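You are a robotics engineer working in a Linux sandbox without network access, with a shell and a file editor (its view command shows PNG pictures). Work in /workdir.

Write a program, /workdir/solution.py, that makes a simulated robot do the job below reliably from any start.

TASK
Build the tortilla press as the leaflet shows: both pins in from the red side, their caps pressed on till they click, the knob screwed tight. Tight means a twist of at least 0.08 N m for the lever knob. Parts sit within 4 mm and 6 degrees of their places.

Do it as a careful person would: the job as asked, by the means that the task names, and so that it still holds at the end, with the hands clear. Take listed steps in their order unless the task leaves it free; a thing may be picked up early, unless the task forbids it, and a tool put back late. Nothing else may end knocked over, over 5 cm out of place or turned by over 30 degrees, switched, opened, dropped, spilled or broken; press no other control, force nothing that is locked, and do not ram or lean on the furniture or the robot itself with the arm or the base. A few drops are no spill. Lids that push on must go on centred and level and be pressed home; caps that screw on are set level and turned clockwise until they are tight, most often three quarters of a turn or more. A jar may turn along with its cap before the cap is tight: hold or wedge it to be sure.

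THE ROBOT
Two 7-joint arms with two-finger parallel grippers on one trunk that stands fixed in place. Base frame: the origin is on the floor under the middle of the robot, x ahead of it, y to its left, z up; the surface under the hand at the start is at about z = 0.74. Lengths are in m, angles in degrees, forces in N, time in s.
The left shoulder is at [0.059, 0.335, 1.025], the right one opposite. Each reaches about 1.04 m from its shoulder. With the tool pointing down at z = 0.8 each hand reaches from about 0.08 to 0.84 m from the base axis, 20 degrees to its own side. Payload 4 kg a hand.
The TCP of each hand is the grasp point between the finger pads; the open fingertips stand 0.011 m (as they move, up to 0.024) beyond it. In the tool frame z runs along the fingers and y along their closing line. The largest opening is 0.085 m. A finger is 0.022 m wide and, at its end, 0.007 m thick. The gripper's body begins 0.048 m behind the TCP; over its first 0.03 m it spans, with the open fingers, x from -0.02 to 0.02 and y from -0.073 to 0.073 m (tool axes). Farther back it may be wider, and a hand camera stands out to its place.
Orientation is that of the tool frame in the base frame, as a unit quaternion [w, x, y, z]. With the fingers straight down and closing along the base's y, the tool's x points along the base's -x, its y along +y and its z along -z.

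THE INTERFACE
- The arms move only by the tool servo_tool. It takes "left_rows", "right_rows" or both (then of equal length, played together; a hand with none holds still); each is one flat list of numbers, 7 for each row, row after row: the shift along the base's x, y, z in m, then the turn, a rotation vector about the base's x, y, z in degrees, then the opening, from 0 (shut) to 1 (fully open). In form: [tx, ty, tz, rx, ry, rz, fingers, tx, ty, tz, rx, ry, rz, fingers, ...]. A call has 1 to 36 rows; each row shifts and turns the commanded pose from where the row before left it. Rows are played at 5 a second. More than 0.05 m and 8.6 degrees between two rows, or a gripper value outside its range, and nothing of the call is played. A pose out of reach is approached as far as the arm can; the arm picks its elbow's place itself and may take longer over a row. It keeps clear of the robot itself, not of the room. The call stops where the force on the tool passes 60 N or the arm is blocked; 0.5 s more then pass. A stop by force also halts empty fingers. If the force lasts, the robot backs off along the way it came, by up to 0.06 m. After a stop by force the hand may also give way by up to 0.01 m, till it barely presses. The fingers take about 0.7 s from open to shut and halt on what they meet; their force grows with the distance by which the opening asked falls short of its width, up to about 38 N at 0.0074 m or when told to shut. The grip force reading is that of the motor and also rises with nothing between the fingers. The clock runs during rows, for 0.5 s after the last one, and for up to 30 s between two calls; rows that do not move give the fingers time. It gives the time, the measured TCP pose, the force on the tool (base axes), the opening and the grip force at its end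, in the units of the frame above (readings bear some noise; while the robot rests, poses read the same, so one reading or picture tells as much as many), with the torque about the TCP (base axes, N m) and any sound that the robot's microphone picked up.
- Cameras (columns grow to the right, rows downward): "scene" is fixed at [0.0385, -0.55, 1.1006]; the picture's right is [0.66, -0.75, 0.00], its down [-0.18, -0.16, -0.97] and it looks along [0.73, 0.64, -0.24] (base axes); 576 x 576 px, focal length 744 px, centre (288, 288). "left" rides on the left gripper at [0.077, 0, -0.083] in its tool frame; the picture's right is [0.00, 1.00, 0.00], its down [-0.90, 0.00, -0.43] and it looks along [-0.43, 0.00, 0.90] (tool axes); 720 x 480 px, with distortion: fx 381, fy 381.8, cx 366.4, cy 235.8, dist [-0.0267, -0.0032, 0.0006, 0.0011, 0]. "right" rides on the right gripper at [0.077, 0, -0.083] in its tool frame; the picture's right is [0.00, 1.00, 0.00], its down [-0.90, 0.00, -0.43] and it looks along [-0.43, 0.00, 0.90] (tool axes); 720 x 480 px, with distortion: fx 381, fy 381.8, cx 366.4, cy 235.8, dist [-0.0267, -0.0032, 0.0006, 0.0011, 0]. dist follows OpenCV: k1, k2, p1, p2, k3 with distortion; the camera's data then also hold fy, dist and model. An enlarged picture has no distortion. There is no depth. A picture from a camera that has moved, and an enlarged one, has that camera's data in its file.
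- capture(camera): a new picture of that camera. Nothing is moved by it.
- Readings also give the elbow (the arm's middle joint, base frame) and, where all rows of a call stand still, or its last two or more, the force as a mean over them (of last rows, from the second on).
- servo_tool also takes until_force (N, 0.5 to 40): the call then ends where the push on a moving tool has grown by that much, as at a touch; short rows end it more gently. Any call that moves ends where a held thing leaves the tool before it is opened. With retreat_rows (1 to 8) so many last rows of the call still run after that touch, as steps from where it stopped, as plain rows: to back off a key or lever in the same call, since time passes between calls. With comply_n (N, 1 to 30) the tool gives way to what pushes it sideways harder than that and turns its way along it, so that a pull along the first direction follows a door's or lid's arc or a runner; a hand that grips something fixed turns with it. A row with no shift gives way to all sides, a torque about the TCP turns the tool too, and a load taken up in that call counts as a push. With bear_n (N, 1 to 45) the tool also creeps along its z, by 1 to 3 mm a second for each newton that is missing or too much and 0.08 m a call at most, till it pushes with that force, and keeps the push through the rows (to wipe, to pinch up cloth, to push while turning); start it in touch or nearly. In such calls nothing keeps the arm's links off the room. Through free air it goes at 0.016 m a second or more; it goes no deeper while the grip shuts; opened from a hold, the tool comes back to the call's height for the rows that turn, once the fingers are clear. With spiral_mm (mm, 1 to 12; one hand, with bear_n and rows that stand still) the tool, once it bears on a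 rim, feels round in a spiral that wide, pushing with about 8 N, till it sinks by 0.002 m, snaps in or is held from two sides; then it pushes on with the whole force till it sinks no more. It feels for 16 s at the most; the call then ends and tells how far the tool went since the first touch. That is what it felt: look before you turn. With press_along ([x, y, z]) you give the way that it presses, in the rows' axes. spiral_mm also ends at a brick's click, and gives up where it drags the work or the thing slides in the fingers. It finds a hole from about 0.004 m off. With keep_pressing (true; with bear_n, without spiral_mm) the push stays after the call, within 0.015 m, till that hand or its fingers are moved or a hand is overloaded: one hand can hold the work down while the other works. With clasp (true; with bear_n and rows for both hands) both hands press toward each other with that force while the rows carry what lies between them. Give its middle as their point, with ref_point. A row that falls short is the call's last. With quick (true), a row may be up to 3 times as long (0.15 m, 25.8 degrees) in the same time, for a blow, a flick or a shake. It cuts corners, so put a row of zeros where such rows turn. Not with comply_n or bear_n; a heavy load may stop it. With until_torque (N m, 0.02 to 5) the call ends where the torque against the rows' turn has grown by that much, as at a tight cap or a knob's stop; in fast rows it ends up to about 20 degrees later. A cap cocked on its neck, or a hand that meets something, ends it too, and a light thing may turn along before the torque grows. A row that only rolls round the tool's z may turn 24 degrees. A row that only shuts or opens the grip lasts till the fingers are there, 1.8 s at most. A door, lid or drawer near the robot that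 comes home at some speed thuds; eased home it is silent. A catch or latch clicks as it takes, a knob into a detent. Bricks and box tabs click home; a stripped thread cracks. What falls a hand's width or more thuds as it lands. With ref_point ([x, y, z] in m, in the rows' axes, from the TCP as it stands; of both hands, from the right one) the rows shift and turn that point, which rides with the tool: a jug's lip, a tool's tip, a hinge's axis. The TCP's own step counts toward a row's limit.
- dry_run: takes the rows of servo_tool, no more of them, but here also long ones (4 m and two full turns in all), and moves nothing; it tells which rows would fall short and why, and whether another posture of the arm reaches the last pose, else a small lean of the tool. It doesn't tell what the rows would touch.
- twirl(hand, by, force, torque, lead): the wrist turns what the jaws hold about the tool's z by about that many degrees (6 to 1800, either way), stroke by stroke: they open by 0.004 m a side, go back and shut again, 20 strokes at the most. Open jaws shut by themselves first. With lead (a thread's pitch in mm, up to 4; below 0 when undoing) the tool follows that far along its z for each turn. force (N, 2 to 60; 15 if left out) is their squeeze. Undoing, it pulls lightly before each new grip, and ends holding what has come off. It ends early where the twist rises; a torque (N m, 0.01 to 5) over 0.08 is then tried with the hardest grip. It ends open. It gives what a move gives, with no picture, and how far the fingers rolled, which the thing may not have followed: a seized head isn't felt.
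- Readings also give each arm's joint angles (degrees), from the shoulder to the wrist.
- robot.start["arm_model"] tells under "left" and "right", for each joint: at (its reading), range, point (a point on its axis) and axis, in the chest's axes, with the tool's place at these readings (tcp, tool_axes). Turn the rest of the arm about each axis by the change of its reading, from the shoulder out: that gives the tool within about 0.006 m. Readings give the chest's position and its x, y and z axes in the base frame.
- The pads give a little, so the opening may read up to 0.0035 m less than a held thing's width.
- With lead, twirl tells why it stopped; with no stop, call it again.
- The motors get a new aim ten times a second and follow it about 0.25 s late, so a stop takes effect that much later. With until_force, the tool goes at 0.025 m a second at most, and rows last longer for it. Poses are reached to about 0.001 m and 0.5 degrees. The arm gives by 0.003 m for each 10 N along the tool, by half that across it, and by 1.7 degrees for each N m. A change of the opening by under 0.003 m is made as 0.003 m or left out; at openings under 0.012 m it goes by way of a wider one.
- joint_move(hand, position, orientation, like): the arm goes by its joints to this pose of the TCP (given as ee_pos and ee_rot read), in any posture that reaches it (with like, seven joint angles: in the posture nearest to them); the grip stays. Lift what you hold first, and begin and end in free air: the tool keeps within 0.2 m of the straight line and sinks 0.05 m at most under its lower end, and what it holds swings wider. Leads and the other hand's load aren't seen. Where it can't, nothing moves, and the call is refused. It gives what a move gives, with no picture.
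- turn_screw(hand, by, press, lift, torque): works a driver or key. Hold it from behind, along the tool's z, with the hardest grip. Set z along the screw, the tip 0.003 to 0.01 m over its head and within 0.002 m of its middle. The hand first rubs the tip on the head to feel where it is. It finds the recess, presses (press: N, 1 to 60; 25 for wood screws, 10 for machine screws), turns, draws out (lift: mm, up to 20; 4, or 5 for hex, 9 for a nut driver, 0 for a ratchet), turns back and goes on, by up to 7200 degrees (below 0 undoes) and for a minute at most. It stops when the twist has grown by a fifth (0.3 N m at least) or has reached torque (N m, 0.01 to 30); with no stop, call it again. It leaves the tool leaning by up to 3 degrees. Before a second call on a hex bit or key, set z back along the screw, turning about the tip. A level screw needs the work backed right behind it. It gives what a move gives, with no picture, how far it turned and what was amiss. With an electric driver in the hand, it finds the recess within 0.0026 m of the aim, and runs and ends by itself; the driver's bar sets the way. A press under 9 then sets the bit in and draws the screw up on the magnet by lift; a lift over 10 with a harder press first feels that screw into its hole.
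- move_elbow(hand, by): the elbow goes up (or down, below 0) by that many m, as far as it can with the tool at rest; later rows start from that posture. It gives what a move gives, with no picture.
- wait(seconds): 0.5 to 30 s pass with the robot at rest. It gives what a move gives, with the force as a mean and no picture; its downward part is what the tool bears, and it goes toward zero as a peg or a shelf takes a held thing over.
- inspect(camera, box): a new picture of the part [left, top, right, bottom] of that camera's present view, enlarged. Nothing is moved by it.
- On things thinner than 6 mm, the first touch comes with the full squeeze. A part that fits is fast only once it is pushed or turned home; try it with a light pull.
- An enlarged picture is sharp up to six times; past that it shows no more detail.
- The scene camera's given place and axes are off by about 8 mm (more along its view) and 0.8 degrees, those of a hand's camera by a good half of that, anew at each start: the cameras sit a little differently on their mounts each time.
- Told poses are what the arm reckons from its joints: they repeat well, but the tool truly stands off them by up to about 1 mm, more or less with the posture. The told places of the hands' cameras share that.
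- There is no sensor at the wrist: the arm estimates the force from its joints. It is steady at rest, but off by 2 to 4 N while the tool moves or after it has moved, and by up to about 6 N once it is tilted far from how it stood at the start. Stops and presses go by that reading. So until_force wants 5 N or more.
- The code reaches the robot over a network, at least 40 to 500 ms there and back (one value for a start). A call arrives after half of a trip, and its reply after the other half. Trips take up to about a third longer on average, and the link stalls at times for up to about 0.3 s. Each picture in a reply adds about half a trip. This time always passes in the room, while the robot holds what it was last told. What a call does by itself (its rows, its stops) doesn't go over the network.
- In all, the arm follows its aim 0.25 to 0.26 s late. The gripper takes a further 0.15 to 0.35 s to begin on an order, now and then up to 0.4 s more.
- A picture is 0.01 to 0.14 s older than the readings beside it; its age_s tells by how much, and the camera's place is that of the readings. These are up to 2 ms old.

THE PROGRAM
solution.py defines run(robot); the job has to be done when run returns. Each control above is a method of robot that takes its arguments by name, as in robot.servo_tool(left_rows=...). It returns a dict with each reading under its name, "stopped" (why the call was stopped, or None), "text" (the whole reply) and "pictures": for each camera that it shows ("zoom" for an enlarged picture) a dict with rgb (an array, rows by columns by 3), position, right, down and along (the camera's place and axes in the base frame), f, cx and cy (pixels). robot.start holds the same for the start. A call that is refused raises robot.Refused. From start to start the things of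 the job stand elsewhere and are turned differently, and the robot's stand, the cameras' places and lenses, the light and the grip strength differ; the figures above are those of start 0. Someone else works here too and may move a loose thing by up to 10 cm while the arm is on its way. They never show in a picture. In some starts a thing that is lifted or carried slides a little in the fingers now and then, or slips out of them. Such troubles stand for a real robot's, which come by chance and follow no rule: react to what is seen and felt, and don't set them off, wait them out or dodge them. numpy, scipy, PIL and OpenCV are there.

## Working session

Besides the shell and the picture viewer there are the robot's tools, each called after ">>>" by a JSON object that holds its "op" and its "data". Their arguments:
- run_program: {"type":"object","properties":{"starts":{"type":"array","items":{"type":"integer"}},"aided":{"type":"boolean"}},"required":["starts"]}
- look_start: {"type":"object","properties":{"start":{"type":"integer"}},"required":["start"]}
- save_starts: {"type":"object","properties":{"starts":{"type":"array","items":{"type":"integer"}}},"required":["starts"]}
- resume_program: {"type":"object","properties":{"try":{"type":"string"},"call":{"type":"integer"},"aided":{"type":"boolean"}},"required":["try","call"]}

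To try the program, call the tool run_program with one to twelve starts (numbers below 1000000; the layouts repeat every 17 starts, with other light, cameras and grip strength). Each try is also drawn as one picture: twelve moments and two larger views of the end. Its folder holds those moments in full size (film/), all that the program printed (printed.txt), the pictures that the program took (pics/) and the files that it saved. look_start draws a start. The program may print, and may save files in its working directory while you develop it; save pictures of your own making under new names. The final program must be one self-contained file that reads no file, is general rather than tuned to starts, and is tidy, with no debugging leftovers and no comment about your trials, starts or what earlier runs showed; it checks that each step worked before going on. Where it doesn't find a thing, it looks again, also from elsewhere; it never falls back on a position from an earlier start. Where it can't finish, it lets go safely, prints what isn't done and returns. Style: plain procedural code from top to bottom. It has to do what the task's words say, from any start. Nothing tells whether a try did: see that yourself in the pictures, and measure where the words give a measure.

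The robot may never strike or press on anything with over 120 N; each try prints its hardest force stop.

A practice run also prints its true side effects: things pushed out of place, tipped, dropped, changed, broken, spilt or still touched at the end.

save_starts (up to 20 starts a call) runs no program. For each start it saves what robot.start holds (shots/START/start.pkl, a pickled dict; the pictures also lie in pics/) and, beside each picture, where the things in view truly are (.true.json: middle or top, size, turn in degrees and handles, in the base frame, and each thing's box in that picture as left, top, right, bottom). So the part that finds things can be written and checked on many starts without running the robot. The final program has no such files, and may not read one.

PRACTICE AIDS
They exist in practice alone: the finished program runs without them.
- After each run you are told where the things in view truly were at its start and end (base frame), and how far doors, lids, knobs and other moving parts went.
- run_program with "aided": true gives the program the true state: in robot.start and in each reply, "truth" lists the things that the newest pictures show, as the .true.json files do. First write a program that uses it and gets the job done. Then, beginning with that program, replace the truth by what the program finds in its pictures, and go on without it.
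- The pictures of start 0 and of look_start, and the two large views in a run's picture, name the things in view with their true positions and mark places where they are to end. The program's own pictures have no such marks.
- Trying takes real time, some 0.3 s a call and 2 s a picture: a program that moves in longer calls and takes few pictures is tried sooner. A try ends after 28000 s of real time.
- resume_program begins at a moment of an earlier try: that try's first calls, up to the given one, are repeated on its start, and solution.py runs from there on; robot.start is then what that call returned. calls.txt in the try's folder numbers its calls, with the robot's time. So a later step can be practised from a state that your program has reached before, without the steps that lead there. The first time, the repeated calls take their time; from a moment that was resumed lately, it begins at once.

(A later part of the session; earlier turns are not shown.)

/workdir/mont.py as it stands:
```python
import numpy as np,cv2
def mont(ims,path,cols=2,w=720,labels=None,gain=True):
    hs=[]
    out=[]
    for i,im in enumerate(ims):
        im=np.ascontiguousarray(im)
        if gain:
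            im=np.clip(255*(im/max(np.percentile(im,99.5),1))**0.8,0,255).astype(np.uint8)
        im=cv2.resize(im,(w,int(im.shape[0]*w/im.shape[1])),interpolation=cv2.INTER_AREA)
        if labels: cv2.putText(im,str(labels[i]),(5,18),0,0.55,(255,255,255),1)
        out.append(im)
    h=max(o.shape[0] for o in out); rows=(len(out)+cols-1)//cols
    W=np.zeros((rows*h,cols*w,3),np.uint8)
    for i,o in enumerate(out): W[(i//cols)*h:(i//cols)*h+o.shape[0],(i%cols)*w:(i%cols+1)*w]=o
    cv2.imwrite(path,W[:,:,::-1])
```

```bash
cd /workdir && cat src/2_vision.py
```

```text
# ---------------------------------------------------------------- seeing

def prepare(picture, hand):
    """A picture made ready for matching: undistorted, as gradients and paint, with its camera."""
    rgb = np.asarray(picture['rgb'])
    lens = np.array([[picture['f'], 0, picture['cx'] - 0.5],
                     [0, picture.get('fy', picture['f']), picture['cy'] - 0.5], [0, 0, 1]])
    enlarged = picture.get('dist') is None
    if not enlarged:
        maps = cv2.initUndistortRectifyMap(lens, np.array(picture['dist'], float), None, lens,
                                           rgb.shape[1::-1], cv2.CV_32FC1)
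        rgb = cv2.remap(rgb, *maps, cv2.INTER_CUBIC, borderMode=cv2.BORDER_REPLICATE)
    smooth = cv2.GaussianBlur(rgb.astype(np.float32), (0, 0), 1.2 if enlarged else 0.8)
    red, green, blue = cv2.split(np.log(smooth + 0.15 * np.median(smooth) + 3))
    light, warmth, yellowness = (red + green + blue) / 3, red - green, green - blue
    channels = cv2.merge([light, 1.5 * warmth, 0.8 * yellowness])
    surround = cv2.morphologyEx(light, cv2.MORPH_CLOSE, np.ones((61, 61) if enlarged else (35, 35), np.uint8))
    paint = np.dstack([(warmth - 0.5 * yellowness - 0.35) / 0.2, (-0.05 - warmth) / 0.2,
                       (yellowness - abs(warmth) - 0.33) / 0.2, (surround - light - 0.2) / 0.25])
    told = shift(*np.array(picture['position']) * 1000)
    told[:3, :3] = Rotation.from_matrix(np.array([picture[k] for k in ('right', 'down', 'along')]).T).as_matrix()
    dx, dy = (cv2.Sobel(channels, cv2.CV_32F, i, 1 - i, scale=1 / 8) for i in (1, 0))
    return {'hand': hand, 'told': told, 'lens': lens, 'slopes': (dx, dy), 'paint': np.clip(paint, 0, 1),
            'size': rgb.shape[1::-1], 'grain': 0.008 + 1.2 * float(np.median(norm(dx[::4, ::4], axis=2))),
            'hands': {h: (tool(h), hand_shape(round(width(h)))) for h in HANDS}, 'jitter': np.eye(4), 'maps': {}}


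def camera(shot):
    return shot['told'] @ mounts[shot['hand']] @ shot['jitter']


def project(shot, points):
    """Pixels and depths of points."""
    local = apply(inv(camera(shot)), points)
    depth = np.maximum(local[..., 2], 1e-3)
    return local[..., :2] / depth[..., None] * shot['lens'].diagonal()[:2] + shot['lens'][:2, 2], depth


def inside(shot, pixels, margin=4):
    return np.all((pixels > margin) & (pixels < np.array(shot['size']) - 1 - margin), axis=-1)


def solids_of(pose, form, grow):
    """The planes of a shape's solids in the room, pushed outwards by grow."""
    back = inv(pose)
    return [planes @ back - (0, 0, 0, grow) for planes in form['planes']]


def screens(shot, poses):
    """All that may hide something in this picture: these parts and both hands."""
    solids = [solid for name, pose in poses.items() for solid in solids_of(pose, SHAPES[kind(name)], -0.35)]
    for hand, (pose, form) in shot['hands'].items():
        own = solids_of(pose, form, 0.8)
        solids += own[:-1] if hand == shot['hand'] else own
    return solids


def hidden(points, eye, solids):
    planes = np.vstack(solids)
    starts = np.cumsum([0] + [len(solid) for solid in solids[:-1]])
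    at_point = points @ planes[:, :3].T + planes[:, 3]
    change = planes[:, :3] @ eye + planes[:, 3] - at_point
    crossing = -at_point / np.where(change == 0, 1e-9, change)
    enter = np.maximum.reduceat(np.where(change < 0, crossing, 0), starts, axis=1)
    leave = np.minimum.reduceat(np.where(change >= 0, crossing, 1), starts, axis=1)
    return (np.minimum(leave, 1) > np.maximum(enter, 0)).any(axis=1)


def outline(profile, eye):
    """The outline of a turned piece, seen from a point of its own frame."""
    rows, fronts = [], []
    around = ring((0, 0, 0), 1, count=28)
    distance, bearing = np.hypot(eye[0], eye[1]), np.arctan2(eye[1], eye[0])
    for (z0, r0), (z1, r1) in zip(profile, profile[1:]):
        level = r0 + (r1 - r0) / (z1 - z0) * (eye[2] - z0)
        fronts.append(around[:, :2] @ eye[:2] > level)
        if abs(level) < distance and z1 - z0 > 4:
            for angle in bearing + np.arccos(level / distance) * np.array([-1, 1]):
                c, s = np.cos(angle), np.sin(angle)
                rows.append(line((r0 * c, r0 * s, z0), (r1 * c, r1 * s, z1)))
    for (z, radius), below, above in zip(profile[1:], fronts, fronts[1:]):
        rows.append(ring((0, 0, z), radius, count=28)[below != above])
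    return np.vstack(rows + [np.zeros((0, 6))])


def samples(shot, name, pose, solids):
    """What shows of a part: edge points, their directions, spots of paint and their colours."""
    form, eye = SHAPES[kind(name)], camera(shot)[:3, 3]
    edges = np.vstack([form['edges']] + [outline(profile, apply(inv(pose), eye)) for profile in form['profiles']])
    points, spots = apply(pose, edges[:, :3]), apply(pose, form['spots'])
    shows = ~hidden(np.vstack([points, spots]), eye, solids)
    on_edge, on_spot = shows[:len(points)], shows[len(points):]
    return points[on_edge], edges[on_edge, 3:] @ pose[:3, :3].T, spots[on_spot], form['colours'][on_spot]


def normals(shot, points, directions):
    along = project(shot, points + 0.1 * directions)[0] - project(shot, points)[0]
    along /= norm(along, axis=1, keepdims=True) + 1e-12
    return np.c_[-along[:, 1], along[:, 0]]


def edges_near(shot, pixels, across, reach):
    """The three strongest edges within reach of each pixel, across its line: offsets and strengths."""
    steps = np.linspace(-1, 1, 41) * reach[:, None]
    along = np.c_[across[:, 1], -across[:, 0]]
    slope = 0
    for aside in (-2, -1, 0, 1, 2):
        at = (pixels[:, None] + steps[..., None] * across[:, None] + aside * along[:, None]).astype(np.float32)
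        for i in (0, 1):
            slope = slope + cv2.remap(shot['slopes'][i], at, None, cv2.INTER_LINEAR) * across[:, i, None, None] / 5
    strength = norm(slope, axis=2) / shot['grain']
    before, middle, after = strength[:, :-2], strength[:, 1:-1], strength[:, 2:]
    peaks = np.where((middle > before) & (middle >= after) & (middle > 1), middle, 0)
    peaks[peaks < 0.3 * peaks.max(axis=1, keepdims=True)] = 0
    offsets = steps[:, 1:-1] + (after - before) / (2 * (2 * middle - before - after) + 1e-9) * reach[:, None] / 20
    best = np.argsort(-peaks, axis=1)[:, :3]
    return np.take_along_axis(offsets, best, 1), np.take_along_axis(peaks, best, 1)


def agreement(shots, names):
    """The share of these parts' edges, and of the first one's paint, that the pictures bear out."""
    edge_hits, paint_hits = [np.zeros(0)], [np.zeros(0)]
    for shot in shots:
        solids = screens(shot, {name: where(name) for name in parts})
        for name in names:
            points, directions, spots, colours = samples(shot, name, where(name), solids)
            pixels, depth = project(shot, points)
            seen = inside(shot, pixels)
            if seen.any():
                near = 0.7 + 0.45 * shot['lens'][0, 0] / depth[seen]
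                offsets, strengths = edges_near(shot, pixels[seen], normals(shot, points, directions)[seen], near + 1.5)
                edge_hits.append(((abs(offsets) < near[:, None]) & (strengths > 0)).any(axis=1))
            pixels = project(shot, spots)[0]
            seen = inside(shot, pixels) & (colours != DARK) & (name == names[0])
            column, row = pixels[seen].round().astype(int).T
            paint_hits.append(shot['paint'][row, column, colours[seen]])
    edge_hits, paint_hits = np.concatenate(edge_hits), np.concatenate(paint_hits)
    if len(edge_hits) < 12:
        return 0.0
    share = (edge_hits.sum() + 4) / (len(edge_hits) + 8)
    return float(share * min(1, 3 * (paint_hits.sum() + 1) / (len(paint_hits) + 1)))


def effect(frame, points, pull):
    """How a small shift and turn of a frame moves riding points along pull."""
    force = pull @ frame[:3, :3]
    return np.c_[force, np.radians(np.cross(apply(inv(frame), points), force))]


def twist(values):
    return shift(*values[:3]) @ turn(*values[3:])


def fit(shots, free, reaches=(2.5, 1.5, 1.0, 0.7), calibrate=False):
    """Move the free parts until their edges lie on those in the pictures.

    free maps a part to how far it may be off: three shifts and three turns in its own axes.  The
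    first picture's camera stands where it is told; the others may be off by the arms' error.
    """
    spreads = {('part', name): spread for name, spread in free.items()}
    for i, shot in enumerate(shots):
        if calibrate:
            spreads['mount', shot['hand']] = [5, 5, 5, 0.6, 0.6, 0.6]
        if calibrate or i > 0:
            spreads['shot', i] = np.array([0.6, 0.6, 0.6, 0.1, 0.1, 0.1]) * (1 if calibrate else 2)
    keys = list(spreads)
    stiffness = 1 / np.concatenate([spreads[key] for key in keys]).astype(float) ** 2
    moved = np.concatenate([difference(np.eye(4), shots[which]['jitter']) if what == 'shot' else np.zeros(6)
                            for what, which in keys])
    names = sorted({member for name in free for member in family(name)})
    for reach in reaches:
        rows, offsets, strengths, scales = [], [], [], []
        for i, shot in enumerate(shots):
            solids, eye = screens(shot, {name: where(name) for name in parts}), camera(shot)
            for name in names:
                points, directions = samples(shot, name, where(name), solids)[:2]
                seen = inside(shot, project(shot, points)[0])
                if not seen.any():
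                    continue
                points, across = points[seen], normals(shot, points[seen], directions[seen])
                pixels, depth = project(shot, points)
                per_mm = shot['lens'][0, 0] / depth
                offset, strength = edges_near(shot, pixels, across, reach * per_mm + 1.5)
                slant = -(across * (pixels - shot['lens'][:2, 2])).sum(axis=1) / shot['lens'][0, 0]
                pull = np.c_[across, slant] @ eye[:3, :3].T
                row = np.zeros((len(points), len(moved)))
                for k, (what, which) in enumerate(keys):
                    if what == 'part' and name in family(which):
                        row[:, 6 * k:6 * k + 6] = effect(where(which), points, pull)
                    elif (what, which) in (('shot', i), ('mount', shot['hand'])):
                        row[:, 6 * k:6 * k + 6] = -effect(eye, points, pull)
                rows.append(row)
                offsets.append(offset / per_mm[:, None])
                strengths.append(strength)
                scales.append(0.15 + 0.4 / per_mm)
        if not rows:
            return
        rows, offsets, strengths, scales = map(np.concatenate, (rows, offsets, strengths, scales))
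        step = np.zeros(len(moved))
        for softness in np.linspace(0.7, 0.2, 8) * reach:
            miss = (offsets - (rows @ step)[:, None]) / np.maximum(softness, scales)[:, None]
            weights = np.minimum(strengths / 3, 1) / (1 + miss ** 2) ** 2
            choice = weights.argmax(axis=1)[:, None]
            weight = np.take_along_axis(weights, choice, 1)[:, 0] / (2 * scales) ** 2
            wanted = np.take_along_axis(offsets, choice, 1)[:, 0]
            step = np.linalg.solve(rows.T @ (rows * weight[:, None]) + np.diag(stiffness),
                                   rows.T @ (weight * wanted) - stiffness * moved)
        moved += step
        for (what, which), values in zip(keys, step.reshape(-1, 6)):
            if what == 'part':
                move_to(which, where(which) @ twist(values))
            elif what == 'shot':
                shots[which]['jitter'] = shots[which]['jitter'] @ twist(values)
            else:
                mounts[which] = mounts[which] @ twist(values)


def edge_maps(shot, blur):
    """For eight directions, how strong an edge lies within blur pixels, against the clutter round it."""
    if blur not in shot['maps']:
        dx, dy = shot['slopes']
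        whole = np.sqrt((dx ** 2 + dy ** 2).sum(axis=2))
        maps = []
        for angle in np.arange(8) * np.pi / 8:
            c, s = np.float32([np.cos(angle), np.sin(angle)])
            slope = norm(dx * c + dy * s, axis=2)
            beside = np.maximum(*(np.roll(slope, (round(k * s), round(k * c)), (0, 1)) for k in (-2, 2)))
            edge = np.clip(slope / shot['grain'] - 0.8, 0, 1.5) / 1.5 * (slope > 0.92 * whole) * (slope > 1.1 * beside)
            edge = cv2.GaussianBlur(cv2.dilate(edge, np.ones((blur, blur), np.uint8)), (0, 0), blur / 3)
            maps.append(edge - 0.5 * cv2.blur(edge, (25, 25)))
        shot['maps'][blur] = np.dstack(maps)
    return shot['maps'][blur]


def open_view(shot):
    """Which pixels the hands leave free."""
    mask = np.zeros(shot['size'][::-1], np.uint8)
    mask[3:-3, 3:-3] = 1
    for pose, form in shot['hands'].values():
        for corners in form['corners']:
            pixels, depth = project(shot, apply(pose, corners))
            if depth.min() > 10:
                cv2.fillConvexPoly(mask, cv2.convexHull(pixels.astype(np.int32)), 0)
    return mask


def sweep(shot, table, mask, points, layers, slides):
    """For each slide of the points, the sum of a table's values under them and how many of them show."""
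    matrix = shot['lens'] @ inv(camera(shot))[:3]
    at, by = np.float32(points @ matrix[:, :3].T + matrix[:, 3]), np.float32(slides @ matrix[:, :3].T)
    depth = np.maximum(by[:, 2:] + at[:, 2], 1)
    column, row = (np.clip((by[:, i, None] + at[:, i]) / depth + 0.5, 0, shot['size'][i] - 1).astype(np.int32) for i in (0, 1))
    seen = mask[row, column]
    return (table[row, column, layers] * seen).sum(axis=1), seen.sum(axis=1)


def relief(without):
    """The height of all that stands on the table, in cells of 2 mm with every rim drawn in a little."""
    heights = np.zeros((700, 700), np.float32)
    for name in parts:
        if name != without and parts[name][0] not in HANDS:
            for corners in SHAPES[kind(name)]['corners']:
                points = apply(where(name), corners)
                cells = cv2.convexHull(((points[:, :2] + (0, 700)) / 2).astype(np.int32))
                heights = np.maximum(heights, cv2.fillConvexPoly(np.zeros_like(heights), cells, points[:, 2].max()))
    return cv2.erode(np.maximum(heights, BOARD - 8), np.ones((5, 5), np.uint8))


def landed(name, pose, slides, heights):
    """The slides of a part, each raised or lowered until the part touches the relief."""
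    hull = hull_of(name)
    points = apply(pose, np.vstack([hull, SHAPES[kind(name)]['edges'][::4, :3]]))
    column, row = np.clip((points[:, None, :2] + slides[:, :2] + (0, 700)) / 2, 0, 699).astype(int).T
    return np.c_[slides[:, :2], (heights[row, column] - points[:, 2]).max(axis=1)]


def search(shots, name, poses, reach, step, axes=((1, 0, 0), (0, 1, 0)), keep=6, heights=None):
    """Slide a part from each of these poses along the axes or over a relief; the poses that match best."""
    ticks = np.arange(-np.ceil(reach / step), np.ceil(reach / step) + 1) * step
    slides = np.stack(np.meshgrid(*[ticks] * len(axes)), -1).reshape(-1, len(axes)) @ np.array(axes, float)
    relative = {member: inv(where(name)) @ where(member) for member in family(name)}
    near = reach < 20
    others = {other: where(other) for other in parts if other not in relative and near}
    masks = [open_view({**shot, 'hands': {}} if near else shot) for shot in shots]
    covers = [screens(shot if near else {**shot, 'hands': {}}, others) for shot in shots]
    found = []
    for pose in poses:
        if heights is not None:
            slides = landed(name, pose, slides, heights)
        members = {member: pose @ offset for member, offset in relative.items()}
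        sums, counts = np.zeros((2, len(slides))), np.zeros((2, len(slides)))
        for shot, mask, cover in zip(shots, masks, covers):
            solids = cover + screens({**shot, 'hands': {}}, members)
            pieces = [samples(shot, member, members[member], solids) for member in members]
            points, directions, spots, colours = (np.concatenate(piece) for piece in zip(*pieces))
            across = normals(shot, points, directions)
            bins = np.round(np.arctan2(across[:, 1], across[:, 0]) / np.pi * 8).astype(int) % 8
            blur = int(np.clip(step * shot['lens'][0, 0] / project(shot, pose[:3, 3])[1] / 2, 1, 5)) * 2 + 1
            for k, (table, at, layers) in enumerate(((edge_maps(shot, blur), points, bins), (shot['paint'], spots, colours))):
                total, seen = sweep(shot, table, mask, at, layers, slides)
                sums[k] += total
                counts[k] += seen + 0.3 * (len(at) - seen)
        scores = sums[0] / (counts[0] + 10) + 0.5 * sums[1] / (counts[1] + 10)
        found += [(scores[i], shift(*slides[i]) @ pose) for i in np.argsort(-scores)[:12]]
    best = []
    for _, pose in sorted(found, key=lambda entry: -entry[0]):
        if len(best) == keep:
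            break
        if all(apart(name, pose, other) > 2.5 * step for other in best):
            best.append(pose)
    return best


def tiled(poses, reach_x, reach_y):
    """Copies of the poses, 120 apart, that a search with a reach of 60 joins up."""
    xs, ys = (np.arange(-round(reach / 120), round(reach / 120) + 1) * 120 for reach in (reach_x, reach_y))
    return [shift(x, y) @ pose for pose in poses for x in xs for y in ys]


def apart(name, pose, other):
    """How far a part's ends lie apart between two poses, leaving out turns that do not show."""
    corners = hull_of(name)
    if SHAPES[kind(name)]['profiles']:
        corners, turns = np.array([(0, 0, corners[:, 2].min()), (0, 0, corners[:, 2].max())]), [turn()]
    else:
        turns = spins(name)
    return min(norm(apply(pose @ spin, corners) - apply(other, corners), axis=1).max() for spin in turns)


def with_riders(name, spread):
    """A part's leeway together with the play of all that rides on it."""
    return {name: spread, **{rider: PLAY[kind(rider)] for rider in family(name)[1:]}}


def settle(shots, name, poses, spread, favour=0.03):
    """Fit a part from each of these poses and leave it at the best, favouring the first; its agreement."""
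    before, results = dict(parts), []
    for pose in poses:
        parts.update(before)
        move_to(name, pose)
        for shot in shots:
            shot['jitter'] = np.eye(4)
        fit(shots, with_riders(name, spread))
        results.append((agreement(shots, family(name)), dict(parts), [shot['jitter'] for shot in shots]))
    score, best, jitters = max(results, key=lambda result: result[0] + favour * (result is results[0]))
    parts.update(best)
    for shot, jitter in zip(shots, jitters):
        shot['jitter'] = jitter
    return score
```

```bash
cd /workdir && grep -n "== mount cap" runs/025_start35/dev.txt; awk '/== mount cap 1/{f=1} f{print; n++} n>60{exit}' runs/025_start35/dev.txt | cut -c1-190; cat t_w.py; cat t_s.py; cat devlib.py
```

```text
331:== mount cap 1 after call 184
== mount cap 1 after call 184
    plan cap 1 right 20 pick [587.2, -240.2, 788.7] z [ 0.34 -0.   -0.94] to PLACE z [ 0.34  0.38 -0.86]
  [185] 330s r [587.1, -239.9, 838.7] F[2.1, 0.2, 0.6] w31.3 q[12, 34, -1, 107, 14, 20, -25]
  [186] inspect right
    settle holder 0.8 at [682.2, -178.8, 748.0, 0.0, -0.0, 0.0]
    settle holder 0.86 at [681.4, -178.9, 747.9, 0.0, -0.0, 0.0]
    settle cap 1 0.92 at [576.3, -240.4, 767.7, -0.1, 90.0, 0.2]
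  [187] 332s r [587.1, -240.1, 826.5] F[1.8, -0.1, 0.4] w31.3
  [188] 334s r [587.2, -240.1, 787.4] F[1.7, -0.1, 1.6] w31.3
    feel left 1.0
  [189] capture right
    settle holder 0.85 at [681.1, -179.2, 748.1, -0.0, -0.0, 0.3]
    settle holder 0.84 at [682.0, -179.3, 747.9, -0.0, -0.0, 0.1]
    settle cap 1 0.75 at [575.9, -240.9, 767.7, -0.8, 90.1, 0.8]
  [190] 336s r [587.3, -240.2, 787.7] F[1.5, -0.2, 1.7] w20.8
  [191] 338s r [587.4, -240.0, 811.7] F[1.6, 0.3, -2.7] w21.3
  [192] 346s r [780.5, 159.9, 827.1] F[3.3, 0.7, -0.7] w20.0 q[29, 75, -10, 23, 1, 53, -34] heard: thud, thud, thud
  [193] 348s l [589.5, 297.3, 999.8] F[0.3, 1.9, -2.0] w84.8
  [194] 351s l [739.8, 316.2, 1000.5] F[-1.2, 0.2, -0.5] w84.8 q[-39, 82, -76, 39, 0, 82, 90]
  [195] 353s l [739.7, 316.2, 854.8] F[-3.0, -0.2, -0.5] w84.8
  [196] capture left
    settle base 0.86 at [710.6, 71.0, 773.9, 0.0, -0.0, -0.2]
    settle base 0.85 at [710.6, 71.1, 774.0, 0.0, -0.0, -0.1]
  [197] inspect right
  [198] inspect left
    settle base 0.93 at [710.6, 70.8, 773.9, -0.0, 0.0, -0.2]
    settle cap 1 0.79 inhand [-3.7, -1.8, 2.7, -8.3, 19.2, -0.0]
    joint cap 1 inhand [-4.5, -1.3, 2.8, -8.7, 19.1, 0.0] base [710.7, 71.5, 774.2, 0.1, 0.0, -0.2]
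!! Starting afresh, as the cap 1 has slid too far in the fingers.
  [199] 357s l [739.6, 316.9, 884.4] F[-1.0, 1.0, -1.7] w84.8
  [200] 362s r [586.1, 84.2, 805.2] F[3.6, 0.5, 0.6] w20.0 q[32, 48, -6, 102, 17, -10, -7]
  [201] capture right
    settle cap 1 0.9 inhand [-3.1, -1.1, 2.3, -8.9, 20.7, -0.1]
  [202] 364s r [585.7, 84.8, 793.6] F[4.5, 0.4, -0.5] w20.0
  [203] 366s r [586.3, 84.8, 776.1] F[4.2, 1.1, 0.1] w20.0
    feel left 0.4
  [204] 367s r [586.1, 84.8, 775.8] F[4.2, 1.1, 0.0] w31.6
  [205] 369s r [586.2, 84.3, 820.8] F[4.2, 1.7, -2.5] w31.6
  [206] 371s r [586.3, 83.9, 1000.1] F[2.8, 0.3, -0.6] w31.6
  [207] 375s r [419.6, -499.7, 1000.1] F[3.0, 0.7, -1.1] w31.6 q[-48, 1, -8, 123, -32, 36, 63]
  [208] 377s r [419.9, -499.6, 1000.1] F[2.8, 0.9, -1.1] w31.6
  [209] 378s l [739.6, 316.8, 999.8] F[-0.5, 0.0, 0.0] w84.8
  [210] 386s l [506.1, 90.8, 1000.2] F[-0.8, -1.0, 0.7] w84.8 q[52, 15, 17, 107, 22, 37, -52]
  [211] 388s l [506.7, 90.8, 954.9] F[-0.1, 0.4, 0.7] w84.8
  [212] capture left
  [213] 390s l [506.9, 91.3, 1000.3] F[-0.1, 1.2, 0.8] w84.8
  [214] 398s l [534.6, 246.8, 1000.6] F[-0.1, 0.7, -1.2] w84.8 q[-67, 60, -80, 107, 2, 36, 76]
  [215] 400s l [534.7, 247.0, 887.2] F[0.4, 1.2, 1.2] w84.8
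  [216] capture left
  [217] 402s l [535.1, 247.4, 999.9] F[-0.8, 1.9, -1.8] w84.8
  [218] 406s l [419.4, 500.1, 999.9] F[-0.4, -0.1, -1.1] w84.8 q[-54, 1, -14, 123, -33, 36, 64]
  [219] 407s l [420.9, 500.1, 999.7] F[-0.2, -0.5, 0.4] w84.8
  [220] 409s r [420.4, -500.4, 999.8] F[1.9, 0.6, -0.7] w85.3
  [221] 414s r [477.1, -45.1, 999.8] F[5.2, 1.1, -3.1] w85.3 q[-22, 29, -51, 140, 19, -38, 16]
  [222] 416s r [476.5, -44.9, 868.9] F[3.4, 1.5, -1.5] w85.3
  [223] capture right
    settle base 0.88 at [711.5, 71.4, 774.1, 0.0, 0.0, -0.0]
    settle base 0.88 at [711.5, 71.4, 774.1, 0.0, 0.0, 0.0]
    settle holder 0.3 at [682.1, -178.9, 748.0, 0.0, 0.0, 0.3]
    settle holder 0.42 at [674.0, -182.1, 748.0, -0.0, 0.0, -1.6]
    settle holder 0.63 at [648.0, -180.1, 748.2, -0.0, -0.0, -1.9]
from devlib import *
import collections
S=collections.defaultdict(list)
for run in sorted(glob.glob('runs/02[3-9]_*')):
    L=rlog(run[5:])
    for i in range(1,len(L)-2):
        for h in HANDS:
            held=lambda e:[n for n,(p,_) in e[3].items() if p==h]
            if not held(L[i]) and held(L[i+1]):
                n=held(L[i+1])[0]
                S[kind(n)].append((round(L[i][2][h+'_grip_width']*1000,1),round(L[i+1][2][h+'_grip_width']*1000,1),round(L[i][2][h+'_ee_pos'][2]*1000,1),run[5:8]+run[-2:]))
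for k,v in S.items():
    print(k,sorted(collections.Counter(round(x[0],1) for x in v).items()))
    if k=='cap': print([x for x in v if x[0]>20.1 or abs(x[1]-x[0])>.2]); print(sorted(x[2] for x in v))
L=rlog('025_start34'); by={e[6]:i for i,e in enumerate(L)}
n=int([l for l in open('runs/025_start34/dev.txt') if l.startswith('== mount cap 2')][0].split()[-1]); print(n)
from devlib import *
for run,ns in (('023_start25',(650,655)),('023_start23',(456,461))):
    L=rlog(run); by={e[6]:i for i,e in enumerate(L)}
    for n in ns:
        state(L[by[n]]); print(run,n,settle([shot_of(L[by[n]])],'cap 2',[where('cap 2')],leeway('cap 2',UP,.8,.3)))
for run in sorted(glob.glob('runs/023_*')):
    run=run[5:]; L=rlog(run); by={e[6]:i for i,e in enumerate(L)}; out=[]
    for nm in ORDER:
        l=[l for l in open('runs/'+run+'/dev.txt') if l.startswith('== mount '+nm)]
        if not l: continue
        n=int(l[0].split()[-1]); state(L[by[n+1]]); readings.update(L[by[n]][2]); mounted[:]=ORDER[:ORDER.index(nm)]
        move_to(nm,squared(nm,where(nm))); m=plan(nm)
        if m['cost']!=grips(nm)[0]['cost'] or m['hand']!=grips(nm)[0]['hand'] or not np.allclose(m['pose'],grips(nm)[0]['pose']): out.append((nm,m['hand'],m['stopover'] is not None))
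    state(L[-1]); mounted[:]=ORDER
    try: m=plan('lever'); s=(m['hand'],np.round(m['start'][:3,3]),np.round((where('lever')@m['start'])[:3,2],2),m['stopover'],m['slack'])
    except Trouble as t: s=t
    print(run,out,pp(inv(PLACES['lever'])@parts['lever'][1]),pp(inv(PLACES['plate'])@parts['plate'][1]),s)
import pickle,glob,time,json,sys
for _f in sorted(glob.glob('/workdir/src/[0-9]_*.py')): exec(compile(open(_f).read(),_f,'exec'))
from mont import mont
_prepare=prepare
def prepare(pic,hand):
    s=_prepare(pic,hand); s['rgb']=undist(pic); return s
def undist(p):
    if p.get('dist') is None: return p['rgb']
    K=np.array([[p['f'],0,p['cx']-.5],[0,p['fy'],p['cy']-.5],[0,0,1]]); return cv2.undistort(p['rgb'],K,np.array(p['dist'],float))
def rlog(run):
    d=glob.glob(f'/workdir/runs/{run}*')[0]; out=[]
    with open(d+'/log.pkl','rb') as f:
        while True:
            try: out.append(pickle.load(f))
            except EOFError: break
    R={}
    for e in out:
        R.update({k:v for k,v in e[2].items() if k.startswith(('left_','right_','clock'))}); e[2].update(R)
    return out
def dec(p): return {**p,'rgb':cv2.imdecode(p['rgb'],1)}
def shot_of(e,cam=None):
    m,kw,r=e[:3]; readings.update({k:v for k,v in r.items() if k!='pictures'}); cam=cam or kw['camera']
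    return prepare(dec(r['pictures']['zoom' if m=='inspect' else cam]),cam)
def state(e):
    parts.clear(); parts.update(e[3]); mounts.update(e[4]); openings.update(e[5]); cameras.update(e[7]); readings.update({k:v for k,v in e[2].items() if k!='pictures'})
def init_cams(L):
    for hand in HANDS:
        s=shot_of(L[0],hand); mounts[hand]=np.eye(4)
        cameras[hand]={'hand':hand,'lens':s['lens'],'size':s['size'],'jitter':np.eye(4),'told':inv(tool(hand))@s['told']}
def draw(s,names=None,hands=False):
    im=s['rgb']; im=np.clip(255*(im/np.percentile(im,99.5))**.8,0,255).astype(np.uint8)
    sol=screens(s,{n:where(n) for n in parts})
    for n in names or parts:
        P,D,sp,c=samples(s,n,where(n),sol)
        for u in project(s,P)[0]:
            if abs(u).max()<3000: cv2.circle(im,(int(round(u[0])),int(round(u[1]))),1,(0,0,255),-1)
    if hands:
        for h,(T,f) in s['hands'].items():
            for c in f['corners']:
                u,z=project(s,apply(T,c))
                if z.min()>10: cv2.polylines(im,[cv2.convexHull(u.astype(np.int32))],True,(0,255,0),1)
    return im
def pp(T): return np.round(T[:3,3],1).tolist()+np.round(turn_of(T),1).tolist()
def nominal(x=710,y=70,a=0):
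    parts.clear(); B=shift(x,y,774)@turn(z=a); put('base',B); put('holder',B@shift(-30,-250,-26))
    for n,T in SEATS.items(): parts[n]=('holder',T)
    put('plate',B@shift(15,240,-26)); put('lever',B@shift(-120,211.7,-26)); put('knob',B@shift(-130,-115,-26))
def crop(s,point,half=40,z=6,names=None):
    u=project(s,np.array(point,float))[0].astype(int); o=np.maximum(u-half,0)
    im=s['rgb'][o[1]:o[1]+2*half,o[0]:o[0]+2*half]
    if min(im.shape[:2])<5: return np.zeros((2*half*z,2*half*z,3),np.uint8)
    im=np.clip(255*(im/max(np.percentile(im,99.5),1))**.8,0,255).astype(np.uint8)
    im=cv2.resize(im,None,fx=z,fy=z,interpolation=cv2.INTER_CUBIC); sol=screens(s,{n:where(n) for n in parts})
    for n in names or parts:
        for q in (project(s,samples(s,n,where(n),sol)[0])[0]-o+.5)*z:
            if abs(q).max()<5000: cv2.circle(im,(int(q[0]),int(q[1])),2,(0,0,255),-1)
    return im
```

```bash
cd /workdir && python t_w.py 2>&1 | cut -c1-900; grep -n "cannot reach" -B22 runs/025_start33/dev.txt | cut -c1-200 | head -60
```

```text
short post [(31.8, 4), (31.9, 2), (32.0, 29), (32.1, 8), (32.3, 3), (32.4, 8), (32.5, 2)]
tall post [(31.8, 4), (31.9, 4), (32.0, 39), (32.1, 10)]
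plate [(21.9, 4), (22.0, 14), (22.1, 14)]
pin [(7.5, 1), (19.2, 1), (19.5, 15), (19.6, 14), (19.7, 1), (19.9, 7), (20.0, 24), (20.1, 2)]
cap [(19.2, 6), (19.3, 1), (19.5, 4), (19.6, 6), (19.7, 1), (19.9, 6), (20.0, 32), (20.1, 9), (20.8, 1), (21.2, 1)]
[(21.2, 20.0, 784.7, '02328'), (20.8, 21.3, 787.7, '02535'), (20.0, 0.0, 788.3, '02539')]
[774.2, 776.2, 776.9, 776.9, 776.9, 777.0, 777.0, 777.0, 777.2, 777.6, 781.3, 784.4, 784.7, 787.5, 787.6, 787.6, 787.6, 787.7, 787.7, 787.7, 787.7, 787.8, 787.8, 787.8, 787.9, 787.9, 788.0, 788.0, 788.0, 788.1, 788.1, 788.1, 788.1, 788.1, 788.1, 788.1, 788.1, 788.2, 788.2, 788.2, 788.2, 788.2, 788.3, 788.3, 788.3, 788.4, 788.4, 788.5, 788.5, 788.5, 788.6, 788.6, 788.6, 788.6, 788.7, 788.8, 788.9, 788.9, 788.9, 789.0, 789.0, 789.0, 789.0, 789.0, 789.3, 789.3, 789.6]
lever [(21.9, 6), (22.0, 21), (22.1, 19)]
knob [(30.7, 10), (30.8, 14), (30.9, 1), (31.2, 1)]
311
731-  [457] capture left
732-  [458] 1134s l [663.9, 215.7, 1000.8] F[1.5, -1.0, -1.4] w85.3
733-  [459] 1139s l [420.0, 499.5, 1000.2] F[2.4, -1.5, -0.3] w85.3 q[-52, 1, -12, 123, -32, 36, 62]
734-  [460] 1140s l [420.4, 500.6, 1000.2] F[2.3, -1.6, 0.0] w85.3
735-  [461] 1142s r [420.1, -500.0, 999.4] F[0.5, -1.1, -4.6] w85.3
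736-  [462] 1147s r [606.9, -76.1, 1000.4] F[1.9, -2.7, -6.3] w85.3 q[-25, 37, -44, 119, 50, -26, -6]
737-  [463] 1149s r [605.7, -77.2, 904.4] F[1.6, -2.0, -4.9] w85.3
738-  [464] capture right
739-    settle base 0.87 at [721.1, 60.2, 774.2, 0.1, 0.1, -1.9]
740-    settle base 0.88 at [721.1, 60.3, 774.1, 0.1, 0.0, -1.9]
741-    settle lever 0.9 off [4.9, -1.5, -0.1, 0.3, 0.7, -1.5]
742-    askew lever 8.5 off [4.9, -1.5, -0.1, 0.3, 0.7, -1.5]
743-    plan lever left 22 pick [724.4, 33.7, 851.8] z [-0.04 -0.42 -0.91] to PLACE z [-0.01 -0.42 -0.91]
744-  [465] 1156s l [420.4, 500.6, 1000.2] F[1.4, -1.4, -0.1] w34.0
745-  [466] 1161s l [673.4, 56.8, 999.8] F[0.9, -1.3, -2.0] w34.0 q[3, 54, -34, 40, 3, 83, 71]
746-  [467] 1163s l [717.6, 36.5, 1000.1] F[1.2, -3.2, -0.7] w34.0 left hand out of reach, approached as far as the arm can: row 2 (row 2: joint 4 at its end (1 is at the shoulder); short by 0.008 m a
747-  [468] 1165s r [605.8, -77.8, 999.6] F[2.1, -0.9, -5.9] w85.3
748-  [469] 1170s r [420.3, -500.2, 1000.4] F[0.8, -1.9, -4.9] w85.3 q[-52, 1, -13, 123, -32, 36, 63]
749-  [470] 1171s r [419.7, -499.7, 1000.1] F[0.6, -2.1, -4.4] w85.3
750-  [471] 1174s l [678.7, 54.1, 1000.1] F[0.8, -1.9, 0.3] w34.0
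751-  [472] 1175s l [673.8, 57.3, 1000.3] F[1.6, -2.2, 0.3] w34.0 q[4, 54, -30, 40, 0, 83, 72]
752-  [473] 1176s l [718.5, 36.0, 999.7] F[0.3, -2.1, -0.5] w34.0 left hand out of reach, approached as far as the arm can: row 2 (row 2: joint 4 at its end (1 is at the shoulder); short by 0.007 m an
753:!! Trying again, as the left hand cannot reach its place.
```

```bash
cd /workdir && awk '/\[432\]/{f=1} f{print; n++} n>42{exit}' runs/025_start39/dev.txt | cut -c1-260
```

```text
  [432] 934s r [620.7, -276.1, 830.6] F[0.3, -0.2, -1.6] w32.5
  [433] inspect right
    settle cap 2 0.94 at [631.6, -275.5, 761.4, -126.7, 0.1, 127.7]
  [434] 936s r [621.0, -276.0, 820.3] F[1.4, -0.7, -1.2] w32.5
  [435] 938s r [621.2, -276.1, 781.4] F[0.1, 0.3, -0.9] w32.5
    feel left 1.0
  [436] capture right
    settle cap 2 0.94 at [631.9, -275.6, 761.6, -126.4, 0.7, 127.5]
  [437] 941s r [621.0, -275.9, 781.3] F[-0.2, 0.5, -0.4] w19.5
  [438] 942s r [621.1, -276.1, 805.3] F[0.4, -0.6, -2.7] w19.5
  [439] 945s r [588.0, -279.9, 999.6] F[-1.0, 0.2, -4.4] w19.5
  REFUSED joint_move it found no way there; nothing moved
  [440] 951s r [751.0, -77.2, 999.6] F[0.2, -0.5, -4.3] w19.5 q[44, 64, 88, 43, 108, -88, -175] right hand out of reach, approached as far as the arm can: row 23 (row 23: joint 7 at its end (1 is at the shoulder); short by 0.004 m and 3.0 degrees
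  [441] 952s r [756.3, -74.8, 990.0] F[1.5, 1.1, -0.5] w19.5 q[43, 69, 100, 42, 96, -92, -176] right hand out of reach, approached as far as the arm can: row 1 (row 1: joint 7 at its end (1 is at the shoulder); short by 0.004 m and 0.0 degrees)
  [442] 954s l [508.7, -136.2, 975.9] F[3.6, -1.7, 0.5] w85.3 left hand out of reach, approached as far as the arm can: row 4 (row 4: the arm would meet the other arm; short by 0.024 m and 0.0 degrees)
  [443] 958s l [419.5, 500.4, 1000.0] F[2.1, 0.6, 0.3] w85.3 q[-46, 1, -6, 124, -33, 36, 64]
  [444] 960s l [420.4, 499.6, 1000.3] F[1.8, 0.0, 0.5] w85.3
  [445] 962s r [754.9, -74.7, 993.8] F[-0.3, 1.0, -2.0] w19.5 right hand out of reach, approached as far as the arm can: row 3 (row 3: joint 7 at its end (1 is at the shoulder); short by 0.006 m and 0.0 degrees)
  REFUSED joint_move it found no way there; nothing moved
  [446] 963s r [754.2, -73.6, 995.1] F[0.6, 0.6, -3.0] w19.5 right hand out of reach, approached as far as the arm can: row 1 (row 1: joint 7 at its end (1 is at the shoulder); short by 0.006 m and 3.0 degrees)
  [447] 964s r [755.1, -72.6, 994.8] F[0.3, 0.2, -1.5] w19.5 q[43, 69, 102, 42, 94, -93, -176] right hand out of reach, approached as far as the arm can: row 1 (row 1: joint 7 at its end (1 is at the shoulder); short by 0.015 m and 1.0 degrees)
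!! Starting afresh, as the right hand cannot reach its place.
  [448] 966s l [420.8, 499.0, 1030.2] F[1.8, 0.1, -0.7] w85.3
  [449] 972s r [593.1, 55.4, 808.0] F[0.9, 0.0, 0.2] w19.5 q[70, 82, 94, 84, 81, -84, -121]
  [450] capture right
    settle cap 2 0.91 inhand [0.0, 0.0, 0.5, -0.0, -0.0, -0.0]
  [451] 974s r [593.3, 55.0, 793.9] F[0.6, 0.7, -0.9] w19.5
  [452] 976s r [593.6, 55.2, 777.8] F[1.3, 0.1, -1.7] w19.5
    feel left 0.6
  [453] 977s r [593.5, 55.5, 778.3] F[1.3, 0.2, -1.6] w31.7
  [454] 979s r [592.9, 55.1, 823.5] F[1.0, 0.0, -3.4] w31.7
  [455] 981s r [592.5, 55.1, 1000.9] F[0.7, 1.0, -2.3] w31.7
  [456] 992s r [420.1, -499.9, 1000.1] F[1.8, 0.1, -2.0] w31.7 q[-48, 1, -8, 123, -33, 36, 63]
  [457] 994s r [420.0, -499.7, 999.9] F[1.6, 0.5, -2.2] w31.7
  [458] 998s l [506.1, 53.9, 955.0] F[1.1, -1.5, 0.5] w85.3 q[15, 27, -39, 106, 58, 47, -88]
  [459] capture left
  [460] 1000s l [506.2, 53.6, 999.7] F[0.2, -0.6, 0.6] w85.3
  [461] 1009s l [535.2, 211.8, 999.9] F[2.5, -3.1, 0.6] w85.3 q[-63, 60, -81, 109, 4, 31, 72]
  [462] 1011s l [534.7, 211.6, 887.3] F[2.3, -2.1, 2.3] w85.3
  [463] capture left
  [464] 1014s l [533.9, 211.4, 1000.0] F[1.9, -1.2, -0.1] w85.3
  [465] 1018s l [420.0, 500.3, 1000.2] F[0.9, 1.1, -0.3] w85.3 q[-53, 1, -13, 123, -32, 36, 63]
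  [466] 1020s l [420.2, 500.0, 1000.1] F[1.4, 1.0, 0.0] w85.3
```

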